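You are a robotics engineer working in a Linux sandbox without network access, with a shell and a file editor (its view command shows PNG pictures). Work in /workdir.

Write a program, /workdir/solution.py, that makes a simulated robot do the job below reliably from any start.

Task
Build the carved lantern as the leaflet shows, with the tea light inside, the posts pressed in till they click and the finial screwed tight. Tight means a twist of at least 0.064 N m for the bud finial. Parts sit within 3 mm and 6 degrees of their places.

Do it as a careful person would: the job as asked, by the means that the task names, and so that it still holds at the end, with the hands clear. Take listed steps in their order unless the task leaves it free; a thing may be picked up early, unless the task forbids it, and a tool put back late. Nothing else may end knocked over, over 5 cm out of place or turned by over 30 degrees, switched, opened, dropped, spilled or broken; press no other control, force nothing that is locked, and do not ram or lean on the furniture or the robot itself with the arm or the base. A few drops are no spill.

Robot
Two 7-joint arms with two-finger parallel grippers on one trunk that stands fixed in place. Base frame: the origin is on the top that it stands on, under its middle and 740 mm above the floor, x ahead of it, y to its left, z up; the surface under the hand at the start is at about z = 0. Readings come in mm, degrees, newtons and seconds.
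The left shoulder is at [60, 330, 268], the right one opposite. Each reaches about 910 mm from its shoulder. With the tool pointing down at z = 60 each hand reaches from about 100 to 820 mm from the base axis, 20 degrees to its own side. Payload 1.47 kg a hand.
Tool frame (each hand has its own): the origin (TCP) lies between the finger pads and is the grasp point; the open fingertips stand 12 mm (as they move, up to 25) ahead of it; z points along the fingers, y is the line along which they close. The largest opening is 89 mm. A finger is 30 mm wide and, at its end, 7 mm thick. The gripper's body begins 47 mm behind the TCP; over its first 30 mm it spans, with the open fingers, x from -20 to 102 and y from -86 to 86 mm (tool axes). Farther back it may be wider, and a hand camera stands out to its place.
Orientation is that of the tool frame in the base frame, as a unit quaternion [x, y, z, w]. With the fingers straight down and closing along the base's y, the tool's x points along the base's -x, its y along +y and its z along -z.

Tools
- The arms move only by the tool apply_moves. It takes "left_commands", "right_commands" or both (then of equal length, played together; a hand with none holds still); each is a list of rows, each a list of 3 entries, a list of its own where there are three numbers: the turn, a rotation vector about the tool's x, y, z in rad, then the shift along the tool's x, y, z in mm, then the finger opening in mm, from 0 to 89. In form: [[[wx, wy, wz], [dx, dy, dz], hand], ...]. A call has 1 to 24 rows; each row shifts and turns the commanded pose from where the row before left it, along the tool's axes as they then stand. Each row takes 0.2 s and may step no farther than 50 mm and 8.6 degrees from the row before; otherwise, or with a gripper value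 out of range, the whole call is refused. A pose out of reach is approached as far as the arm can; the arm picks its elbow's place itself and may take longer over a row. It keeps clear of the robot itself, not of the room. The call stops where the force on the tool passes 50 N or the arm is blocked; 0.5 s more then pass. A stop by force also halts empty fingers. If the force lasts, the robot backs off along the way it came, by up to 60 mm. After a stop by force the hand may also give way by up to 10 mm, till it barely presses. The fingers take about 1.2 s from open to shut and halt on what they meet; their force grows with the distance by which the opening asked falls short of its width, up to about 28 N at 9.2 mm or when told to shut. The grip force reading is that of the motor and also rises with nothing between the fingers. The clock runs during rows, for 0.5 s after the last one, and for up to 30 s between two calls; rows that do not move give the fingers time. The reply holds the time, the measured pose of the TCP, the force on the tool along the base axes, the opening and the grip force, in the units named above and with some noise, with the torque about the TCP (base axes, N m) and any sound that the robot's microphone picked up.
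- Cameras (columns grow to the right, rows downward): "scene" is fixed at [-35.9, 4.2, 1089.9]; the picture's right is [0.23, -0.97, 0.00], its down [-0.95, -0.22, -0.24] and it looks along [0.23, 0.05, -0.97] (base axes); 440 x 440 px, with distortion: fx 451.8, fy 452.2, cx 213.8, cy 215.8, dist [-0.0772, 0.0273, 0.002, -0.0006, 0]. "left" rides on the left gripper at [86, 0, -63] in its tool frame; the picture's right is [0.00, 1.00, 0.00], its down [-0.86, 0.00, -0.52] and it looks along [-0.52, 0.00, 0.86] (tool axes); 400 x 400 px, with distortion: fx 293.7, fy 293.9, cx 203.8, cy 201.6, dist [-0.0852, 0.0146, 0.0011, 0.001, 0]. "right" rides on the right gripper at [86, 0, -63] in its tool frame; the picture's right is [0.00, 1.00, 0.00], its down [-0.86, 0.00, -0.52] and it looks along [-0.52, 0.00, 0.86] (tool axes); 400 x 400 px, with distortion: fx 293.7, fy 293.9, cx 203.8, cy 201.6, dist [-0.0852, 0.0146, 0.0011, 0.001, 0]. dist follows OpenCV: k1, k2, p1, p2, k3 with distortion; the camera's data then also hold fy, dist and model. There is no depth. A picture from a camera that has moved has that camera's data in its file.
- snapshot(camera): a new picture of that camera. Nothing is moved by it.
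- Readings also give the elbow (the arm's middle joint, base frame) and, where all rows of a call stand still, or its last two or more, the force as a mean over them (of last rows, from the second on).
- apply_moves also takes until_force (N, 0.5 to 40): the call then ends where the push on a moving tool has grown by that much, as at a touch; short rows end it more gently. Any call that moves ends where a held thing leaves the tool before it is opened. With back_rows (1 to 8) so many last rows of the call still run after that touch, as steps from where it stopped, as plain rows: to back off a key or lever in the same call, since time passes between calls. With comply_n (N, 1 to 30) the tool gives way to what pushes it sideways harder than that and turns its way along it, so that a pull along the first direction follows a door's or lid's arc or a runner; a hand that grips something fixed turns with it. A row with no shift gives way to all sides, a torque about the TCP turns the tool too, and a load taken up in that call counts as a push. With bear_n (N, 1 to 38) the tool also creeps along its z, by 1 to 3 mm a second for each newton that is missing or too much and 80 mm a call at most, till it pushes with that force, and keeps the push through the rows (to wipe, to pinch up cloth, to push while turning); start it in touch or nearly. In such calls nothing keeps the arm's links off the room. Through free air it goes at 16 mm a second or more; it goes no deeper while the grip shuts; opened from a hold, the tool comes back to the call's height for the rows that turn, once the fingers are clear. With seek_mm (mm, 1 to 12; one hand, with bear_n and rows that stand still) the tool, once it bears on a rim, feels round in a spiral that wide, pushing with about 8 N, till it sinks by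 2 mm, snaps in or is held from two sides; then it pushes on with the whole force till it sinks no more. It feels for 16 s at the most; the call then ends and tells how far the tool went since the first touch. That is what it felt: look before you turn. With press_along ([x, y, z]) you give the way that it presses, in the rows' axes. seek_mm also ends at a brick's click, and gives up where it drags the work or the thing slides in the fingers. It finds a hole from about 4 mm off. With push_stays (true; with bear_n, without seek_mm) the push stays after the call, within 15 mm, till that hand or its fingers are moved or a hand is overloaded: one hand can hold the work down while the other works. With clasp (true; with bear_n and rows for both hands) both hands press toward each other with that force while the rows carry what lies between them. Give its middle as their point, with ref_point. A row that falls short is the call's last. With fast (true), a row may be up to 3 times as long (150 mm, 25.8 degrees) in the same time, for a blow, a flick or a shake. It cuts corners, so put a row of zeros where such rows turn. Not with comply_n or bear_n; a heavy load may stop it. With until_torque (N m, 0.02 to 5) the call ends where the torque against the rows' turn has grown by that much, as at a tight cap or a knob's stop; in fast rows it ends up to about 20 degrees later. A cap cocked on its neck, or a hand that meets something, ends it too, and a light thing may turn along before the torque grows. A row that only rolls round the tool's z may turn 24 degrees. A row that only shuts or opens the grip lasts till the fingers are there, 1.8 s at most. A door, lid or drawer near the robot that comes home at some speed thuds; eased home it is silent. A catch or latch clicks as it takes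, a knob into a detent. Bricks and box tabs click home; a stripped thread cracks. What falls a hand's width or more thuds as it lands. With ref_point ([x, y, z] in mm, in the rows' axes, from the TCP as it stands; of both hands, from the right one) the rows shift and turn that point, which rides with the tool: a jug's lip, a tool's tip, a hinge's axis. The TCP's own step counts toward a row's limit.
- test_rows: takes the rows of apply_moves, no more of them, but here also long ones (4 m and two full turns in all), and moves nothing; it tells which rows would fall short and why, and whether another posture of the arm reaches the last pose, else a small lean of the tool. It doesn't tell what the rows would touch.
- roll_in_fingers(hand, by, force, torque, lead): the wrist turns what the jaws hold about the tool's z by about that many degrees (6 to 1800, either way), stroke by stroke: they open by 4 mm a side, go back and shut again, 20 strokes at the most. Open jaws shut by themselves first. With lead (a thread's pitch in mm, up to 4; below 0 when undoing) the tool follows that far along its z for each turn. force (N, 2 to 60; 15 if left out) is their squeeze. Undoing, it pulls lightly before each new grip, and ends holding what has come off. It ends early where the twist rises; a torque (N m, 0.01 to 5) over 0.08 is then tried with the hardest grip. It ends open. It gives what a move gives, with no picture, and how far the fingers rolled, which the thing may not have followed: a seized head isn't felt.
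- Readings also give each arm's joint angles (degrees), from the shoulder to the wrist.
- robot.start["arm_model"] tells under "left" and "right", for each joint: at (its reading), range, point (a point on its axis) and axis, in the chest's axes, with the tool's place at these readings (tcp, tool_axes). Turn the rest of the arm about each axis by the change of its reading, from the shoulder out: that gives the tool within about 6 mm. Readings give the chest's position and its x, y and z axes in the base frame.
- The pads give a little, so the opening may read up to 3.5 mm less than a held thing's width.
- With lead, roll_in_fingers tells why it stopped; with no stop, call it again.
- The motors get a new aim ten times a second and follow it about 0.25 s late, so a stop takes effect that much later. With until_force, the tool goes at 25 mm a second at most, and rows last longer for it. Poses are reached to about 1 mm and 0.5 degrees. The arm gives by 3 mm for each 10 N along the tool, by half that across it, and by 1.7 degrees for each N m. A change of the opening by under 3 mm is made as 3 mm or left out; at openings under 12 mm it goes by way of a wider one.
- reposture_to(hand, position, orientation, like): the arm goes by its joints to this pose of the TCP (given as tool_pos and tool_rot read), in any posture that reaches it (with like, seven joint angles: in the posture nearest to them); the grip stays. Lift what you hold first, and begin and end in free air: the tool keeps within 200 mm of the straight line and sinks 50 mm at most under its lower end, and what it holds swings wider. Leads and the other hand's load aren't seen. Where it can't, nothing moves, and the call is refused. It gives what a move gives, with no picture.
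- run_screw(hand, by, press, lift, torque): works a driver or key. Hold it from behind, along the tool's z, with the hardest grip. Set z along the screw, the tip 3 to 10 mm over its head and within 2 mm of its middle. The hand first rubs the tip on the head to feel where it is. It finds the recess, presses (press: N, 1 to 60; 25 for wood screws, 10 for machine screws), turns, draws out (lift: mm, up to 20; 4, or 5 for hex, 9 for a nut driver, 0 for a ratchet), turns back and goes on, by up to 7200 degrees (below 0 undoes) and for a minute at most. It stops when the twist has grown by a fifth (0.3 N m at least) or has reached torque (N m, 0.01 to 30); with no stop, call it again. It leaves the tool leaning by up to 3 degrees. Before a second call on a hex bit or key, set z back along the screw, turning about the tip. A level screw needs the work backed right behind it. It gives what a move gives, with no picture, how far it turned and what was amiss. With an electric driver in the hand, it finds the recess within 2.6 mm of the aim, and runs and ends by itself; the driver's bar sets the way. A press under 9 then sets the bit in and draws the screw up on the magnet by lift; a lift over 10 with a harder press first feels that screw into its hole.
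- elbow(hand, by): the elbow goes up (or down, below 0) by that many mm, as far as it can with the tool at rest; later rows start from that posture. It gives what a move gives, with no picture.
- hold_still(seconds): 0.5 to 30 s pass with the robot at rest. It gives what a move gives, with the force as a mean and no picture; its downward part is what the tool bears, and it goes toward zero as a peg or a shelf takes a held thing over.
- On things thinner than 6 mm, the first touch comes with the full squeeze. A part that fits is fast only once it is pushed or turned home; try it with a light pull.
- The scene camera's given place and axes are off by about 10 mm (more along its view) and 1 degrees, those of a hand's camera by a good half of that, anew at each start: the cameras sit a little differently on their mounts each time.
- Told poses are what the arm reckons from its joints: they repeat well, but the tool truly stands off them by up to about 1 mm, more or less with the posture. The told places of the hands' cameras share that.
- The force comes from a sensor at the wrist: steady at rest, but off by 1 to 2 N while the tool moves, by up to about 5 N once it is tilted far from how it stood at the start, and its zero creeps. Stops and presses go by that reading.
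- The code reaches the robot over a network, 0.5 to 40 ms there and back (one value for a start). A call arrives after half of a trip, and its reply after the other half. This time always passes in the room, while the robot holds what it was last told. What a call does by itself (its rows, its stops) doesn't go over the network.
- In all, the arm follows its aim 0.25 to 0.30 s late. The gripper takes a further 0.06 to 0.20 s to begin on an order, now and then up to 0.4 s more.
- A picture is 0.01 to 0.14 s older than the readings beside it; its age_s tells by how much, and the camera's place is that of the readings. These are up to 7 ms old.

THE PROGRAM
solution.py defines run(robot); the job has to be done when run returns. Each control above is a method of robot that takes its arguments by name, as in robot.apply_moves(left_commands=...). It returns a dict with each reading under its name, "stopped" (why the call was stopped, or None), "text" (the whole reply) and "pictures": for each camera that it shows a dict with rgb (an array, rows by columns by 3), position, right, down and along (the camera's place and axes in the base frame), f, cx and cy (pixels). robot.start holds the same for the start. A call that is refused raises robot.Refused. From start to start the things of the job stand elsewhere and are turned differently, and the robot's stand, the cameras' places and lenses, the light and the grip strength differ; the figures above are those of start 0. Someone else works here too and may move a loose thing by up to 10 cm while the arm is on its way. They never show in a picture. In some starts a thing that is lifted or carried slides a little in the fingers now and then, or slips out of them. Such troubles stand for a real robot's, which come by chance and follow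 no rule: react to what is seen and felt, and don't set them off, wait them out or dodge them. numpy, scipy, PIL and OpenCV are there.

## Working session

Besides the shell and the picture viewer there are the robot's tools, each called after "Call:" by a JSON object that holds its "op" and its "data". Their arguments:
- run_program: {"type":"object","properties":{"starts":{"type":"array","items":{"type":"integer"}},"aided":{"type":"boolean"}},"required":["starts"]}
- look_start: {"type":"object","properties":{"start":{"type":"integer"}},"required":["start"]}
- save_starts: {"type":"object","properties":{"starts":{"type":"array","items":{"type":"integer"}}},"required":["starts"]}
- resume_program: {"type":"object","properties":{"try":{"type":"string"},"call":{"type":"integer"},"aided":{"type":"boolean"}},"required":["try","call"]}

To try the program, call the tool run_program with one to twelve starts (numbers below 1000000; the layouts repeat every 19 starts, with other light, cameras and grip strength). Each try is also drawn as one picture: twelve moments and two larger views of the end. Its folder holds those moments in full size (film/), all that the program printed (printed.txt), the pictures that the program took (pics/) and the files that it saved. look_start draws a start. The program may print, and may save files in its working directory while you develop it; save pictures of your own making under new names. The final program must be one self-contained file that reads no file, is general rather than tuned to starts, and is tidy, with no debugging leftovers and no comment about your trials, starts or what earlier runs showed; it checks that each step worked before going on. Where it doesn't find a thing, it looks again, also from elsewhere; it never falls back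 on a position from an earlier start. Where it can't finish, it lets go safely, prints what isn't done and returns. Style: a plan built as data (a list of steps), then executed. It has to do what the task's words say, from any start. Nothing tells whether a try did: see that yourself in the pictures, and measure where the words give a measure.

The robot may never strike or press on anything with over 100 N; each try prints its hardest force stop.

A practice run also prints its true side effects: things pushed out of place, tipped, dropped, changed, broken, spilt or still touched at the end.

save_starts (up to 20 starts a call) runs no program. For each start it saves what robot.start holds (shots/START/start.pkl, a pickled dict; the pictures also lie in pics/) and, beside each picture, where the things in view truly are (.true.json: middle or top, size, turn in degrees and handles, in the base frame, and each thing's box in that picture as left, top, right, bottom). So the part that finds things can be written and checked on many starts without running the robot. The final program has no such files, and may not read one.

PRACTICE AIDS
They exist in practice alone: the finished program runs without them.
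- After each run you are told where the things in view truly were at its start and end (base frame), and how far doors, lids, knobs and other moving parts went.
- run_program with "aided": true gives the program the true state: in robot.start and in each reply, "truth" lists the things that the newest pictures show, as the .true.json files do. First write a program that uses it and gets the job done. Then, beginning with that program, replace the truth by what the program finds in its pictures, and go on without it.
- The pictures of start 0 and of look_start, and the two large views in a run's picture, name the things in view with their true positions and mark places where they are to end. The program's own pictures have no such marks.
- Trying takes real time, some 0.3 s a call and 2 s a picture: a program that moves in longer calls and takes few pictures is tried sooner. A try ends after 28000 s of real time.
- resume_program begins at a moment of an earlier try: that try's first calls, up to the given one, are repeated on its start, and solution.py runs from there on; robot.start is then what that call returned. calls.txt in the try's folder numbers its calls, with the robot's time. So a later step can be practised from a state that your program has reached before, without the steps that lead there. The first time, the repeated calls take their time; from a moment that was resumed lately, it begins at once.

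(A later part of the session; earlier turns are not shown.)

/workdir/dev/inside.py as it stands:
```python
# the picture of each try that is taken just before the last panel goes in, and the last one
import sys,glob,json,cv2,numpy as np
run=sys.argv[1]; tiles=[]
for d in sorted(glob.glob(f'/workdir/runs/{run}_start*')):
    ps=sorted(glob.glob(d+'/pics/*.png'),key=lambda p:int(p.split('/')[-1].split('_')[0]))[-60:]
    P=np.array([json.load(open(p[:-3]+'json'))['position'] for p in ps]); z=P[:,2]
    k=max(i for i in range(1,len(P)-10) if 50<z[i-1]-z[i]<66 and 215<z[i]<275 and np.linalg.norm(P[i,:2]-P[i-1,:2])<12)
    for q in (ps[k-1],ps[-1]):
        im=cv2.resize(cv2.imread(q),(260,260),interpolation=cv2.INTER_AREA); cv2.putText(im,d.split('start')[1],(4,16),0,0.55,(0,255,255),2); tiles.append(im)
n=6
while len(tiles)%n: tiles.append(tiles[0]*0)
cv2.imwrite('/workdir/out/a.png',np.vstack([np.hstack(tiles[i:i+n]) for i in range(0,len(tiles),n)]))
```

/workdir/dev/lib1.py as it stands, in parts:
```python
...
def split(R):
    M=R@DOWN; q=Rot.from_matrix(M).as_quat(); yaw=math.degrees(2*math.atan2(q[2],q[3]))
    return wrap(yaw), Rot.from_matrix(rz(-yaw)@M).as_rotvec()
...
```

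View /workdir/out/b.png

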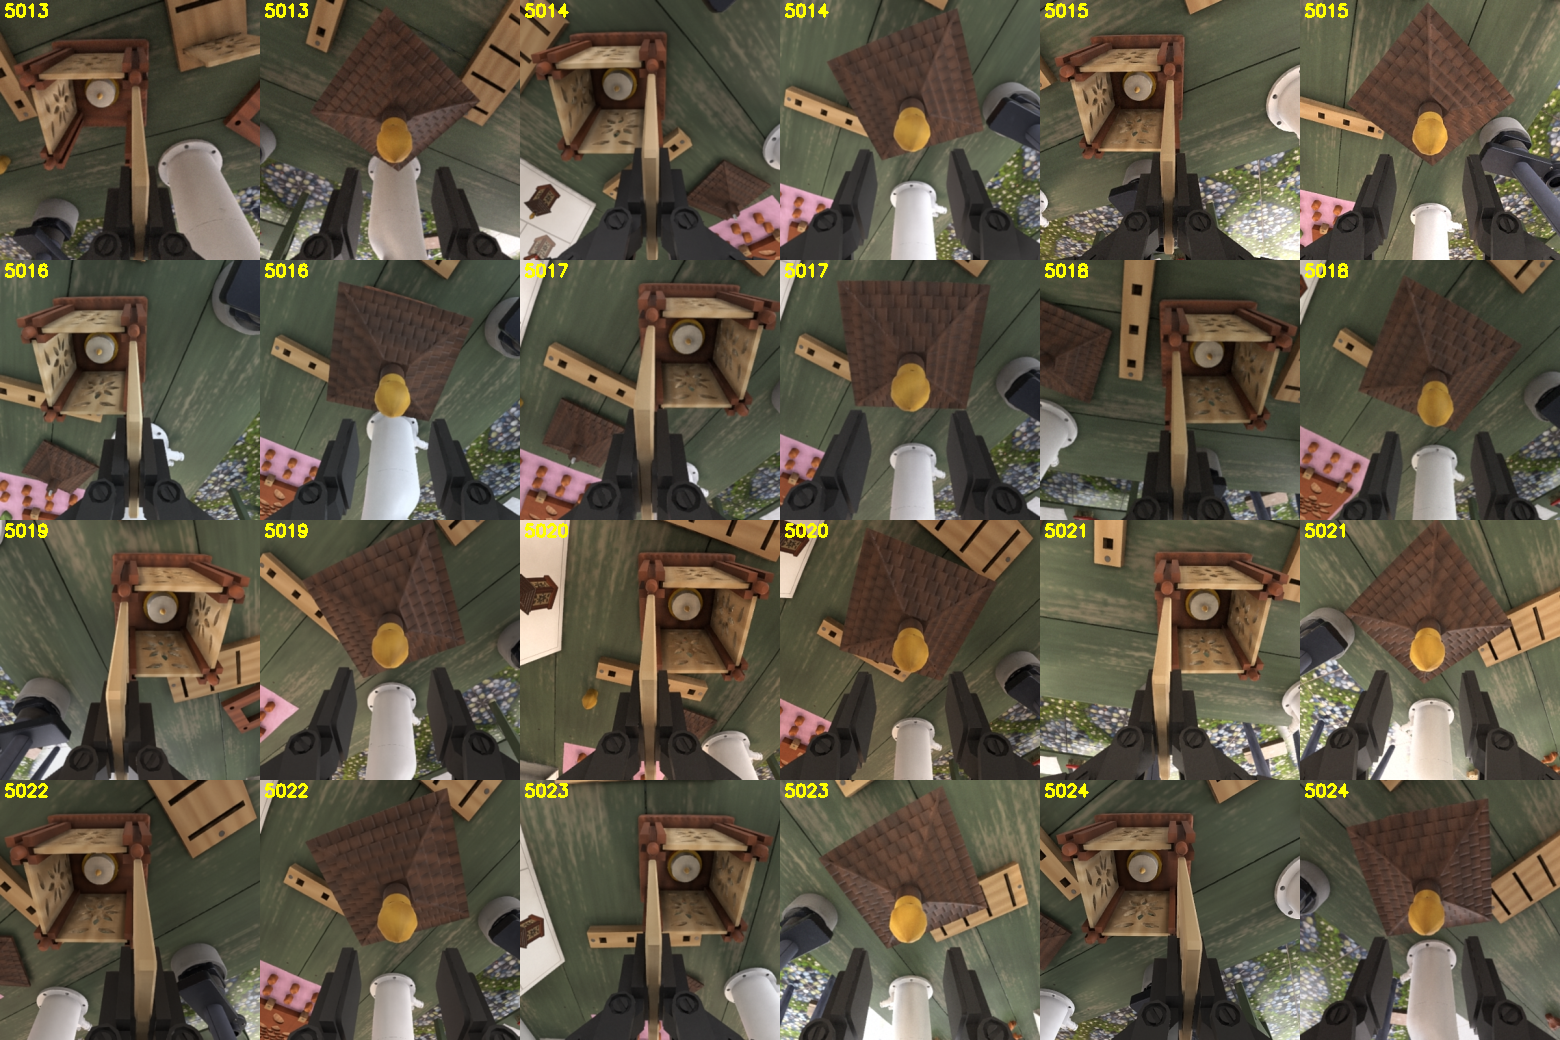

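View /workdir/out/a.png

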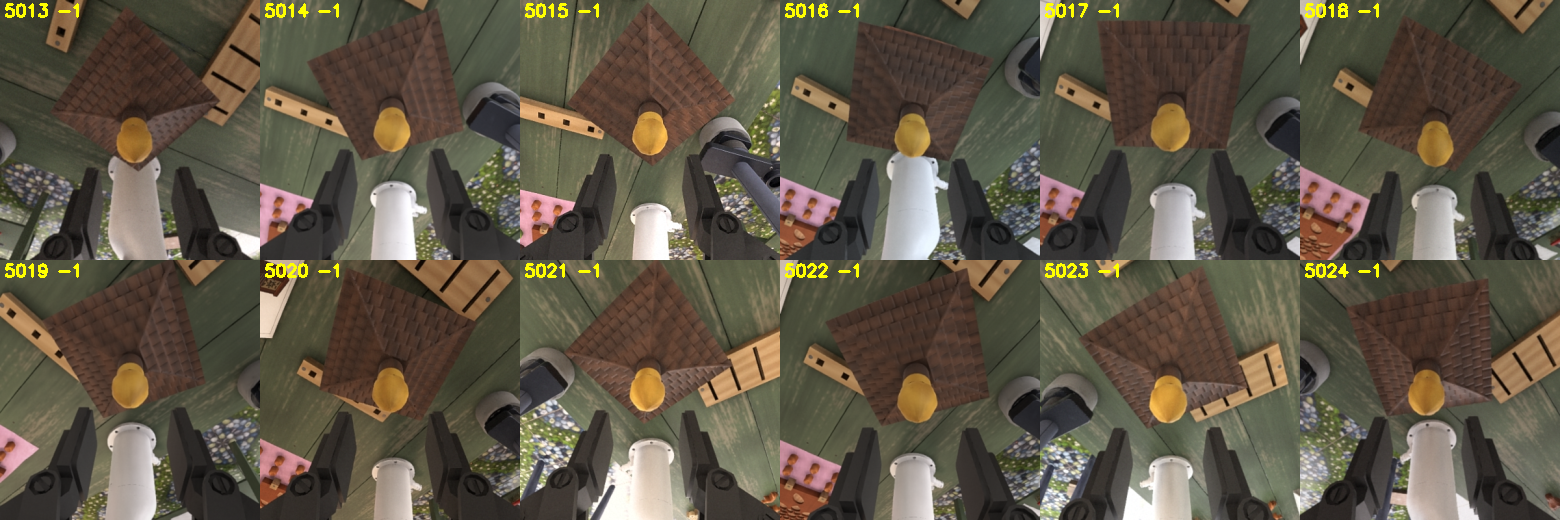

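Call:
{"op": "run_program", "data": {"starts": [5025,5026,5027,5028,5029,5030,5031,5032,5033,5034,5035,5036], "aided": false}}

```text
start 5025: the program ran to its end; ended at 1219 s after 670 calls; force stops 0; side effects: none; picture: runs/045_start5025/film.png
truly, at the start (base frame, mm): lantern base middle [294.0, 63.0, 13.0], turned -89.0 degrees; brass candle cup middle [130.0, -80.0, 9.0], turned 52.0 degrees; battery tea light middle [406.0, 49.0, 19.0], turned 75.0 degrees; pierced panel middle [231.0, -140.0, 57.0], turned -90.0 degrees; pierced panel middle [283.0, -140.0, 57.0], turned -90.0 degrees; pierced panel middle [335.0, -140.0, 57.0], turned -90.0 degrees; pierced panel middle [387.0, -140.0, 57.0], turned -90.0 degrees; top frame middle [372.0, -333.0, 7.0], turned -131.0 degrees; lantern roof middle [345.0, 331.0, 39.0], turned -47.0 degrees; grooved post middle [231.0, 160.0, 74.0], turned -90.0 degrees; grooved post middle [283.0, 160.0, 74.0], turned -90.0 degrees; grooved post middle [335.0, 160.0, 74.0], turned -90.0 degrees; grooved post middle [387.0, 160.0, 74.0], turned -90.0 degrees; bud finial middle [166.0, 2.0, 15.0], turned 95.0 degrees; carved lantern leaflet middle [573.0, -37.0, 133.0], turned -90.0 degrees; round petal middle [419.0, 488.0, 10.0], turned 89.0 degrees
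truly, at the end (base frame, mm): lantern base middle [298.0, 64.0, 13.0], turned -92.0 degrees; pierced panel middle [299.0, 110.0, 79.0], turned -1.0 degrees; pierced panel middle [252.0, 66.0, 79.0], turned -92.0 degrees; lantern roof middle [298.0, 64.0, 179.0], turned -94.0 degrees; grooved post middle [251.0, 19.0, 78.0], turned 178.0 degrees; grooved post middle [254.0, 111.0, 78.0], turned 179.0 degrees; grooved post middle [346.0, 109.0, 78.0], turned -92.0 degrees; bud finial middle [298.0, 64.0, 229.0], turned -19.0 degrees; hip piece middle [-8.0, -772.0, 12.0], turned -96.0 degrees; upper tail piece middle [-13.0, -660.0, 12.0], turned -85.0 degrees; chest piece middle [-15.0, -892.0, 12.0], turned -82.0 degrees
The lantern is built.

start 5026: the program ran to its end; ended at 1113 s after 610 calls; force stops 0; side effects: none; picture: runs/045_start5026/film.png
truly, at the start (base frame, mm): lantern base middle [228.0, -11.0, 13.0], turned 65.0 degrees; brass candle cup middle [548.0, 266.0, 9.0], turned -142.0 degrees; battery tea light middle [386.0, -358.0, 19.0], turned 150.0 degrees; pierced panel middle [281.0, -190.0, 57.0], turned -90.0 degrees; pierced panel middle [333.0, -190.0, 57.0], turned -90.0 degrees; pierced panel middle [385.0, -190.0, 57.0], turned -90.0 degrees; pierced panel middle [437.0, -190.0, 57.0], turned -90.0 degrees; lantern roof middle [229.0, 303.0, 39.0], turned -122.0 degrees; grooved post middle [281.0, 110.0, 74.0], turned -90.0 degrees; grooved post middle [333.0, 110.0, 74.0], turned -90.0 degrees; grooved post middle [385.0, 110.0, 74.0], turned -90.0 degrees; grooved post middle [437.0, 110.0, 74.0], turned -90.0 degrees; bud finial middle [448.0, -83.0, 15.0], turned -20.0 degrees; carved lantern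 leaflet middle [630.0, 5.0, 133.0], turned -89.0 degrees; round petal middle [339.0, 438.0, 10.0], turned -81.0 degrees; round petal middle [404.0, 438.0, 10.0], turned -89.0 degrees
truly, at the end (base frame, mm): lantern base middle [230.0, -14.0, 13.0], turned 64.0 degrees; lantern roof middle [230.0, -14.0, 179.0], turned -118.0 degrees; bud finial middle [230.0, -14.0, 229.0], turned 121.0 degrees
The lantern is built.

start 5027: the program ran to its end; ended at 1011 s after 560 calls; force stops 0; side effects: none; picture: runs/045_start5027/film.png
truly, at the start (base frame, mm): lantern base middle [232.0, -10.0, 13.0], turned -178.0 degrees; brass candle cup middle [420.0, -11.0, 9.0], turned 97.0 degrees; battery tea light middle [493.0, 92.0, 19.0], turned 125.0 degrees; pierced panel middle [281.0, -190.0, 57.0], turned -90.0 degrees; pierced panel middle [333.0, -190.0, 57.0], turned -90.0 degrees; pierced panel middle [385.0, -190.0, 57.0], turned -90.0 degrees; pierced panel middle [437.0, -190.0, 57.0], turned -90.0 degrees; top frame middle [383.0, -449.0, 7.0], turned 129.0 degrees; lantern roof middle [274.0, 297.0, 39.0], turned -61.0 degrees; grooved post middle [281.0, 110.0, 74.0], turned -90.0 degrees; grooved post middle [333.0, 110.0, 74.0], turned -90.0 degrees; grooved post middle [385.0, 110.0, 74.0], turned -90.0 degrees; grooved post middle [437.0, 110.0, 74.0], turned -90.0 degrees; bud finial middle [470.0, 189.0, 15.0], turned 28.0 degrees; carved lantern leaflet middle [633.0, -30.0, 133.0], turned -90.0 degrees; round petal middle [404.0, 438.0, 10.0], turned -89.0 degrees
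truly, at the end (base frame, mm): lantern base middle [232.0, -11.0, 13.0], turned -179.0 degrees; lantern roof middle [232.0, -11.0, 179.0], turned -90.0 degrees; bud finial middle [232.0, -11.0, 229.0], turned 27.0 degrees
The lantern is built.

start 5028: the program ran to its end; ended at 1212 s after 681 calls; force stops 0; side effects: none; picture: runs/045_start5028/film.png
truly, at the start (base frame, mm): lantern base middle [248.0, 25.0, 13.0], turned -157.0 degrees; brass candle cup middle [374.0, 225.0, 9.0], turned 157.0 degrees; battery tea light middle [165.0, -151.0, 19.0], turned 159.0 degrees; pierced panel middle [231.0, -140.0, 57.0], turned -90.0 degrees; pierced panel middle [283.0, -140.0, 57.0], turned -90.0 degrees; pierced panel middle [335.0, -140.0, 57.0], turned -90.0 degrees; pierced panel middle [387.0, -140.0, 57.0], turned -90.0 degrees; top frame middle [430.0, -302.0, 7.0], turned 44.0 degrees; lantern roof middle [228.0, 353.0, 39.0], turned 179.0 degrees; grooved post middle [231.0, 160.0, 74.0], turned -90.0 degrees; grooved post middle [283.0, 160.0, 74.0], turned -90.0 degrees; grooved post middle [335.0, 160.0, 74.0], turned -90.0 degrees; grooved post middle [387.0, 160.0, 74.0], turned -90.0 degrees; bud finial middle [446.0, 334.0, 15.0], turned 59.0 degrees; carved lantern leaflet middle [575.0, 47.0, 133.0], turned -92.0 degrees; round petal middle [419.0, 488.0, 10.0], turned 89.0 degrees
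truly, at the end (base frame, mm): lantern base middle [247.0, 22.0, 13.0], turned -161.0 degrees; pierced panel middle [262.0, -22.0, 79.0], turned -161.0 degrees; pierced panel middle [204.0, 6.0, 79.0], turned -71.0 degrees; lantern roof middle [247.0, 22.0, 179.0], turned 17.0 degrees; grooved post middle [306.0, -7.0, 78.0], turned -71.0 degrees; grooved post middle [189.0, 50.0, 78.0], turned -161.0 degrees; grooved post middle [219.0, -37.0, 78.0], turned -161.0 degrees; bud finial middle [247.0, 22.0, 229.0], turned 30.0 degrees; hip piece middle [-8.0, -772.0, 12.0], turned -96.0 degrees; upper tail piece middle [-13.0, -660.0, 12.0], turned -85.0 degrees; chest piece middle [-15.0, -892.0, 12.0], turned -82.0 degrees
Trying again to put the cup in the base: the cup is not where it was.
Trying again to screw the finial on: the finial slipped out of the fingers.
The lantern is built.

start 5029: the program ran to its end; ended at 1043 s after 574 calls; force stops 0; side effects: none; picture: runs/045_start5029/film.png
truly, at the start (base frame, mm): lantern base middle [293.0, 79.0, 13.0], turned 92.0 degrees; brass candle cup middle [477.0, 37.0, 9.0], turned 86.0 degrees; battery tea light middle [137.0, 84.0, 19.0], turned 125.0 degrees; pierced panel middle [281.0, -90.0, 57.0], turned -90.0 degrees; pierced panel middle [333.0, -90.0, 57.0], turned -90.0 degrees; pierced panel middle [385.0, -90.0, 57.0], turned -90.0 degrees; pierced panel middle [437.0, -90.0, 57.0], turned -90.0 degrees; top frame middle [392.0, -266.0, 7.0], turned -45.0 degrees; lantern roof middle [254.0, 380.0, 39.0], turned -84.0 degrees; grooved post middle [281.0, 210.0, 74.0], turned -90.0 degrees; grooved post middle [333.0, 210.0, 74.0], turned -90.0 degrees; grooved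 post middle [385.0, 210.0, 74.0], turned -90.0 degrees; grooved post middle [437.0, 210.0, 74.0], turned -90.0 degrees; bud finial middle [406.0, 71.0, 15.0], turned -73.0 degrees; carved lantern leaflet middle [632.0, 58.0, 133.0], turned -90.0 degrees; round petal middle [404.0, 538.0, 10.0], turned -89.0 degrees
truly, at the end (base frame, mm): lantern base middle [294.0, 78.0, 13.0], turned 92.0 degrees; pierced panel middle [248.0, 76.0, 79.0], turned -88.0 degrees; pierced panel middle [292.0, 125.0, 79.0], turned 2.0 degrees; lantern roof middle [294.0, 78.0, 179.0], turned 90.0 degrees; grooved post middle [338.0, 126.0, 78.0], turned -88.0 degrees; grooved post middle [250.0, 31.0, 78.0], turned -178.0 degrees; grooved post middle [246.0, 123.0, 78.0], turned -178.0 degrees; bud finial middle [294.0, 78.0, 229.0], turned -92.0 degrees
The lantern is built.

start 5030: the program ran to its end; ended at 1095 s after 577 calls; force stops 0; side effects: none; picture: runs/045_start5030/film.png
truly, at the start (base frame, mm): lantern base middle [290.0, -15.0, 13.0], turned -118.0 degrees; brass candle cup middle [432.0, 55.0, 9.0], turned 161.0 degrees; battery tea light middle [456.0, -40.0, 19.0], turned -98.0 degrees; pierced panel middle [281.0, -190.0, 57.0], turned -90.0 degrees; pierced panel middle [333.0, -190.0, 57.0], turned -90.0 degrees; pierced panel middle [385.0, -190.0, 57.0], turned -90.0 degrees; pierced panel middle [437.0, -190.0, 57.0], turned -90.0 degrees; top frame middle [455.0, -450.0, 7.0], turned -55.0 degrees; lantern roof middle [248.0, 263.0, 39.0], turned -141.0 degrees; grooved post middle [281.0, 110.0, 74.0], turned -90.0 degrees; grooved post middle [333.0, 110.0, 74.0], turned -90.0 degrees; grooved post middle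 [385.0, 110.0, 74.0], turned -90.0 degrees; grooved post middle [437.0, 110.0, 74.0], turned -90.0 degrees; bud finial middle [444.0, 200.0, 15.0], turned 133.0 degrees; carved lantern leaflet middle [633.0, -30.0, 133.0], turned -90.0 degrees; round petal middle [339.0, 438.0, 10.0], turned -81.0 degrees
truly, at the end (base frame, mm): lantern base middle [291.0, -13.0, 13.0], turned -119.0 degrees; brass candle cup middle [292.0, -13.0, 29.0], turned -106.0 degrees; battery tea light middle [292.0, -13.0, 49.0], turned -112.0 degrees; pierced panel middle [251.0, 9.0, 79.0], turned -119.0 degrees; top frame middle [292.0, -13.0, 141.0], turned -29.0 degrees; lantern roof middle [292.0, -13.0, 179.0], turned 149.0 degrees; grooved post middle [274.0, 50.0, 78.0], turned 151.0 degrees; grooved post middle [228.0, -30.0, 78.0], turned 150.0 degrees; bud finial middle [292.0, -13.0, 229.0], turned 41.0 degrees
The lantern is built.

start 5031: the program ran to its end; ended at 1058 s after 578 calls; force stops 0; side effects: none; picture: runs/045_start5031/film.png
truly, at the start (base frame, mm): lantern base middle [358.0, 86.0, 13.0], turned -97.0 degrees; brass candle cup middle [134.0, 67.0, 9.0], turned 164.0 degrees; battery tea light middle [453.0, -217.0, 19.0], turned 81.0 degrees; pierced panel middle [281.0, -90.0, 57.0], turned -90.0 degrees; pierced panel middle [333.0, -90.0, 57.0], turned -90.0 degrees; pierced panel middle [385.0, -90.0, 57.0], turned -90.0 degrees; pierced panel middle [437.0, -90.0, 57.0], turned -90.0 degrees; top frame middle [322.0, -298.0, 7.0], turned 164.0 degrees; lantern roof middle [245.0, 408.0, 39.0], turned 67.0 degrees; grooved post middle [281.0, 210.0, 74.0], turned -90.0 degrees; grooved post middle [333.0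, 210.0, 74.0], turned -90.0 degrees; grooved post middle [385.0, 210.0, 74.0], turned -90.0 degrees; grooved post middle [437.0, 210.0, 74.0], turned -90.0 degrees; bud finial middle [201.0, 158.0, 15.0], turned 58.0 degrees; carved lantern leaflet middle [626.0, 73.0, 133.0], turned -91.0 degrees; round petal middle [404.0, 538.0, 10.0], turned -89.0 degrees
truly, at the end (base frame, mm): lantern base middle [359.0, 86.0, 13.0], turned -99.0 degrees; pierced panel middle [314.0, 93.0, 79.0], turned -98.0 degrees; lantern roof middle [359.0, 86.0, 179.0], turned 79.0 degrees; grooved post middle [320.0, 138.0, 78.0], turned -98.0 degrees; grooved post middle [307.0, 47.0, 78.0], turned 172.0 degrees; bud finial middle [359.0, 86.0, 229.0], turned 41.0 degrees
The lantern is built.

start 5032: the program ran to its end; ended at 1232 s after 681 calls; force stops 0; side effects: none; picture: runs/045_start5032/film.png
truly, at the start (base frame, mm): lantern base middle [265.0, -226.0, 13.0], turned -107.0 degrees; brass candle cup middle [435.0, -220.0, 9.0], turned 153.0 degrees; battery tea light middle [170.0, -60.0, 19.0], turned 132.0 degrees; pierced panel middle [281.0, -390.0, 57.0], turned -90.0 degrees; pierced panel middle [333.0, -390.0, 57.0], turned -90.0 degrees; pierced panel middle [385.0, -390.0, 57.0], turned -90.0 degrees; pierced panel middle [437.0, -390.0, 57.0], turned -90.0 degrees; top frame middle [138.0, -488.0, 7.0], turned -137.0 degrees; lantern roof middle [346.0, 72.0, 39.0], turned -99.0 degrees; grooved post middle [281.0, -90.0, 74.0], turned -90.0 degrees; grooved post middle [333.0, -90.0, 74.0], turned -90.0 degrees; grooved post middle [385.0, -90.0, 74.0], turned -90.0 degrees; grooved post middle [437.0, -90.0,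 74.0], turned -90.0 degrees; bud finial middle [487.0, 99.0, 15.0], turned -167.0 degrees; round petal middle [469.0, 238.0, 10.0], turned 89.0 degrees; round petal middle [404.0, 238.0, 10.0], turned -89.0 degrees
truly, at the end (base frame, mm): lantern base middle [274.0, -224.0, 13.0], turned -107.0 degrees; brass candle cup middle [273.0, -224.0, 29.0], turned 136.0 degrees; battery tea light middle [273.0, -224.0, 49.0], turned 129.0 degrees; pierced panel middle [230.0, -210.0, 79.0], turned 73.0 degrees; pierced panel middle [260.0, -268.0, 79.0], turned -17.0 degrees; pierced panel middle [286.0, -181.0, 79.0], turned -17.0 degrees; top frame middle [274.0, -224.0, 141.0], turned 73.0 degrees; lantern roof middle [274.0, -224.0, 179.0], turned 161.0 degrees; grooved post middle [331.0, -194.0, 78.0], turned -107.0 degrees; grooved post middle [243.0, -167.0, 78.0], turned -107.0 degrees; grooved post middle [304.0, -282.0, 78.0], turned -17.0 degrees; grooved post middle [216.0, -255.0, 78.0], turned -17.0 degrees; bud finial middle [274.0, -224.0, 229.0], turned -19.0 degrees
Trying again to put the cup in the base: the cup is not where it was.
Trying again to slide the fourth panel into its grooves: the panel slipped out of the fingers.
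The lantern is built.

start 5033: the program ran to its end; ended at 1083 s after 590 calls; force stops 0; side effects: none; picture: runs/045_start5033/film.png
truly, at the start (base frame, mm): lantern base middle [206.0, 16.0, 13.0], turned 46.0 degrees; brass candle cup middle [410.0, -234.0, 9.0], turned 53.0 degrees; battery tea light middle [299.0, 218.0, 19.0], turned 6.0 degrees; pierced panel middle [231.0, -140.0, 57.0], turned -90.0 degrees; pierced panel middle [283.0, -140.0, 57.0], turned -90.0 degrees; pierced panel middle [335.0, -140.0, 57.0], turned -90.0 degrees; pierced panel middle [387.0, -140.0, 57.0], turned -90.0 degrees; top frame middle [315.0, -362.0, 7.0], turned -83.0 degrees; lantern roof middle [234.0, 344.0, 39.0], turned -75.0 degrees; grooved post middle [231.0, 160.0, 74.0], turned -90.0 degrees; grooved post middle [283.0, 160.0, 74.0], turned -90.0 degrees; grooved post middle [335.0, 160.0, 74.0], turned -90.0 degrees; grooved post middle [387.0, 160.0, 74.0], turned -90.0 degrees; bud finial middle [534.0, 276.0, 15.0], turned -104.0 degrees; carved lantern leaflet middle [580.0, -40.0, 133.0], turned -89.0 degrees; round petal middle [224.0, 488.0, 10.0], turned 97.0 degrees
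truly, at the end (base frame, mm): lantern base middle [207.0, 15.0, 13.0], turned 46.0 degrees; lantern roof middle [207.0, 15.0, 179.0], turned -46.0 degrees; bud finial middle [207.0, 15.0, 229.0], turned -136.0 degrees; hip piece middle [-8.0, -772.0, 12.0], turned -96.0 degrees; upper tail piece middle [-13.0, -660.0, 12.0], turned -85.0 degrees; chest piece middle [-15.0, -892.0, 12.0], turned -82.0 degrees
The lantern is built.

start 5034: the program ran to its end; ended at 1248 s after 675 calls; force stops 0; side effects: none; picture: runs/045_start5034/film.png
truly, at the start (base frame, mm): lantern base middle [199.0, -89.0, 13.0], turned -23.0 degrees; brass candle cup middle [345.0, -54.0, 9.0], turned -94.0 degrees; battery tea light middle [470.0, -341.0, 19.0], turned -118.0 degrees; pierced panel middle [281.0, -240.0, 57.0], turned -90.0 degrees; pierced panel middle [333.0, -240.0, 57.0], turned -90.0 degrees; pierced panel middle [385.0, -240.0, 57.0], turned -90.0 degrees; pierced panel middle [437.0, -240.0, 57.0], turned -90.0 degrees; top frame middle [265.0, -406.0, 7.0], turned 40.0 degrees; lantern roof middle [357.0, 190.0, 39.0], turned 10.0 degrees; grooved post middle [281.0, 60.0, 74.0], turned -90.0 degrees; grooved post middle [333.0, 60.0, 74.0], turned -90.0 degrees; grooved post middle [385.0, 60.0, 74.0], turned -90.0 degrees; grooved post middle [437.0, 60.0, 74.0], turned -90.0 degrees; carved lantern leaflet middle [621.0, -117.0, 133.0], turned -93.0 degrees; round petal middle [404.0, 388.0, 10.0], turned -89.0 degrees; round petal middle [339.0, 388.0, 10.0], turned -81.0 degrees
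truly, at the end (base frame, mm): lantern base middle [194.0, -89.0, 13.0], turned -24.0 degrees; pierced panel middle [175.0, -131.0, 79.0], turned -24.0 degrees; lantern roof middle [194.0, -89.0, 179.0], turned -26.0 degrees; grooved post middle [133.0, -113.0, 78.0], turned -24.0 degrees; bud finial middle [194.0, -89.0, 229.0], turned 83.0 degrees
Trying again to get the finial ready: the finial is not where it was.
The lantern is built.

start 5035: the program ran to its end; ended at 1214 s after 655 calls; force stops 0; side effects: none; picture: runs/045_start5035/film.png
truly, at the start (base frame, mm): lantern base middle [181.0, 128.0, 13.0], turned -74.0 degrees; brass candle cup middle [329.0, 161.0, 9.0], turned 103.0 degrees; battery tea light middle [365.0, 75.0, 19.0], turned 83.0 degrees; pierced panel middle [181.0, -40.0, 57.0], turned -90.0 degrees; pierced panel middle [233.0, -40.0, 57.0], turned -90.0 degrees; pierced panel middle [285.0, -40.0, 57.0], turned -90.0 degrees; pierced panel middle [337.0, -40.0, 57.0], turned -90.0 degrees; top frame middle [302.0, -229.0, 7.0], turned 38.0 degrees; lantern roof middle [222.0, 463.0, 39.0], turned -112.0 degrees; grooved post middle [181.0, 260.0, 74.0], turned -90.0 degrees; grooved post middle [233.0, 260.0, 74.0], turned -90.0 degrees; grooved post middle [285.0, 260.0, 74.0], turned -90.0 degrees; grooved post middle [337.0, 260.0, 74.0], turned -90.0 degrees; bud finial middle [364.0, 318.0, 15.0], turned 167.0 degrees; carved lantern leaflet middle [531.0, 106.0, 133.0], turned -89.0 degrees; round petal middle [369.0, 588.0, 10.0], turned 89.0 degrees
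truly, at the end (base frame, mm): lantern base middle [181.0, 127.0, 13.0], turned -74.0 degrees; lantern roof middle [181.0, 127.0, 179.0], turned -165.0 degrees; grooved post middle [124.0, 159.0, 78.0], turned -74.0 degrees; bud finial middle [181.0, 127.0, 229.0], turned 42.0 degrees; chest piece middle [-65.0, -792.0, 12.0], turned -82.0 degrees; hip piece middle [-58.0, -672.0, 12.0], turned -96.0 degrees; upper tail piece middle [-63.0, -560.0, 12.0], turned -85.0 degrees
The lantern is built.

start 5036: the program ran to its end; ended at 1292 s after 698 calls; force stops 0; side effects: none; picture: runs/045_start5036/film.png
truly, at the start (base frame, mm): lantern base middle [247.0, 23.0, 13.0], turned 31.0 degrees; brass candle cup middle [388.0, 67.0, 9.0], turned 71.0 degrees; battery tea light middle [119.0, -81.0, 19.0], turned 2.0 degrees; pierced panel middle [231.0, -140.0, 57.0], turned -90.0 degrees; pierced panel middle [283.0, -140.0, 57.0], turned -90.0 degrees; pierced panel middle [335.0, -140.0, 57.0], turned -90.0 degrees; pierced panel middle [387.0, -140.0, 57.0], turned -90.0 degrees; top frame middle [217.0, -318.0, 7.0], turned -165.0 degrees; lantern roof middle [302.0, 308.0, 39.0], turned -92.0 degrees; grooved post middle [231.0, 160.0, 74.0], turned -90.0 degrees; grooved post middle [283.0, 160.0, 74.0], turned -90.0 degrees; grooved post middle [335.0, 160.0, 74.0], turned -90.0 degrees; grooved post middle [387.0, 160.0, 74.0], turned -90.0 degrees; bud finial middle [528.0, 303.0, 15.0], turned 155.0 degrees; carved lantern leaflet middle [551.0, 33.0, 133.0], turned -94.0 degrees
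truly, at the end (base frame, mm): lantern base middle [247.0, 23.0, 13.0], turned 31.0 degrees; pierced panel middle [208.0, 0.0, 79.0], turned -59.0 degrees; lantern roof middle [247.0, 23.0, 179.0], turned -61.0 degrees; grooved post middle [310.0, 7.0, 78.0], turned -59.0 degrees; grooved post middle [184.0, 40.0, 78.0], turned -59.0 degrees; grooved post middle [231.0, -40.0, 78.0], turned -149.0 degrees; bud finial middle [247.0, 23.0, 229.0], turned -89.0 degrees; hip piece middle [-8.0, -772.0, 12.0], turned -96.0 degrees; upper tail piece middle [-13.0, -660.0, 12.0], turned -85.0 degrees; chest piece middle [-15.0, -892.0, 12.0], turned -82.0 degrees
Trying again to get the finial ready: the finial is not where it was.
The lantern is built.
```

```bash
cd /workdir; python3 dev/inside.py 045 2>&1 | tail -3; cp out/a.png out/b.png; cmp solution.py bak/solution_044.py && echo same; python3 - <<'E'
import glob,cv2,numpy as np
ps=sorted(glob.glob('/workdir/runs/045_start5032/pics/*.png'),key=lambda p:int(p.split('/')[-1].split('_')[0]))[-36:-12]
t=[]
for p in ps:
    im=cv2.resize(cv2.imread(p),(200,200),interpolation=cv2.INTER_AREA); cv2.putText(im,p.split('/')[-1][:3],(4,16),0,0.5,(0,255,255),2); t.append(im)
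cv2.imwrite('/workdir/out/a.png',np.vstack([np.hstack(t[i:i+8]) for i in range(0,24,8)]))
E
```

```text
same
```

View /workdir/out/b.png

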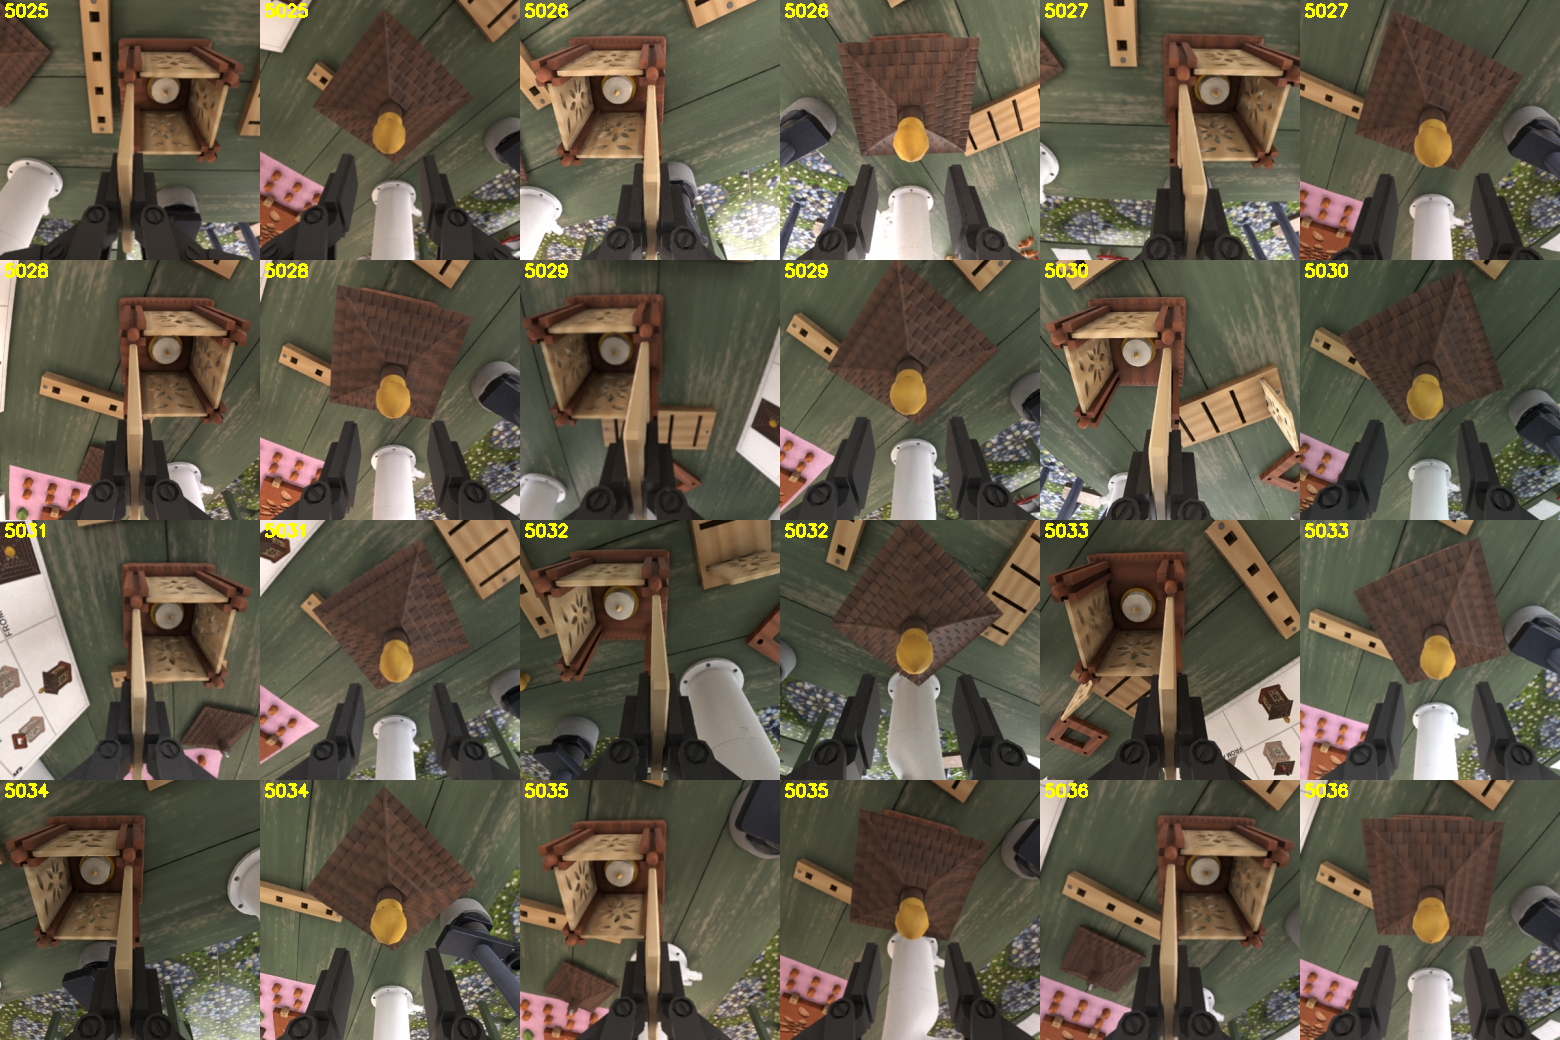

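View /workdir/out/a.png

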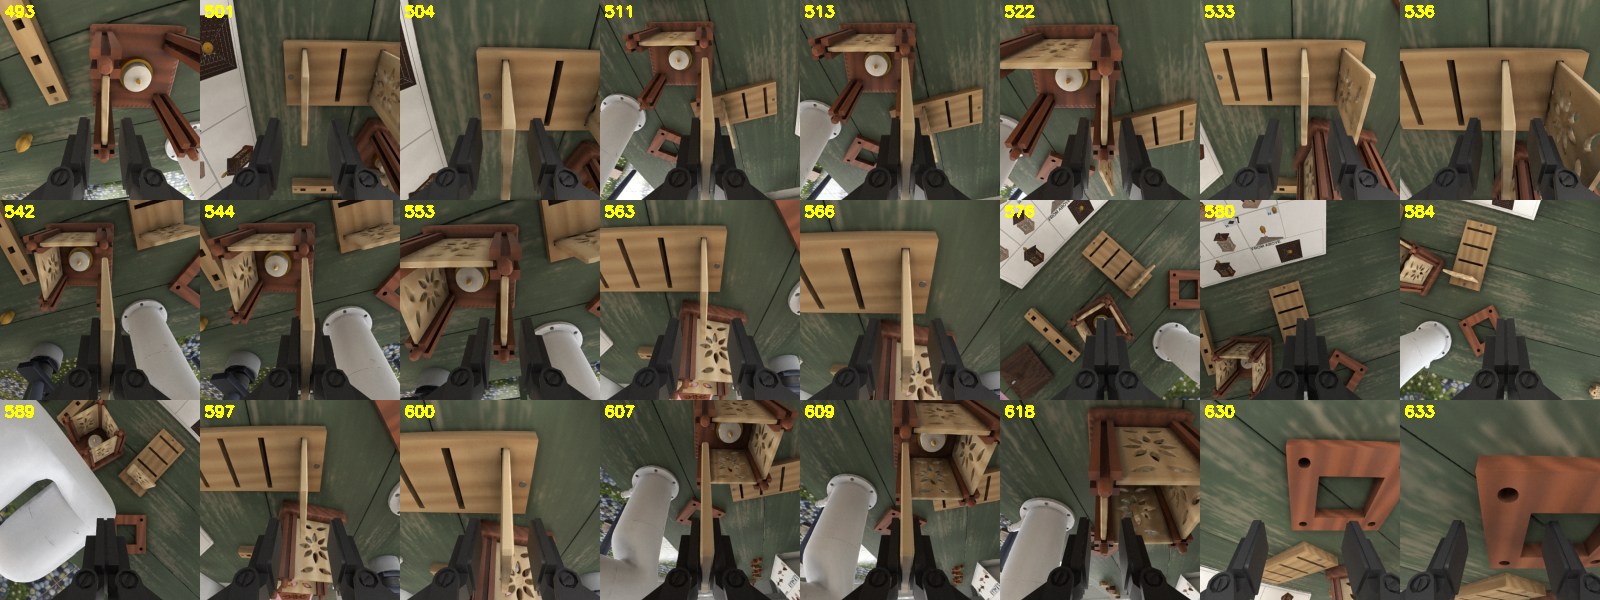

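```bash
cd /workdir; grep -n -i -E "(#|\"\"\").*\b(trial|practice|earlier|debug|todo|tuned|layout|runs? [0-9]|start [0-9])" solution.py; grep -n -E "truth|pickle|open\(|imwrite|# dev" solution.py; grep -n "^import\|^from" solution.py; wc -l solution.py
```

```text
5:import contextlib
6:import functools
7:import itertools
8:import math
9:from collections import defaultdict, namedtuple
11:import cv2
12:import numpy as np
13:from scipy.optimize import least_squares
14:from scipy.spatial import ConvexHull
15:from scipy.spatial.transform import Rotation
2159 solution.py
```

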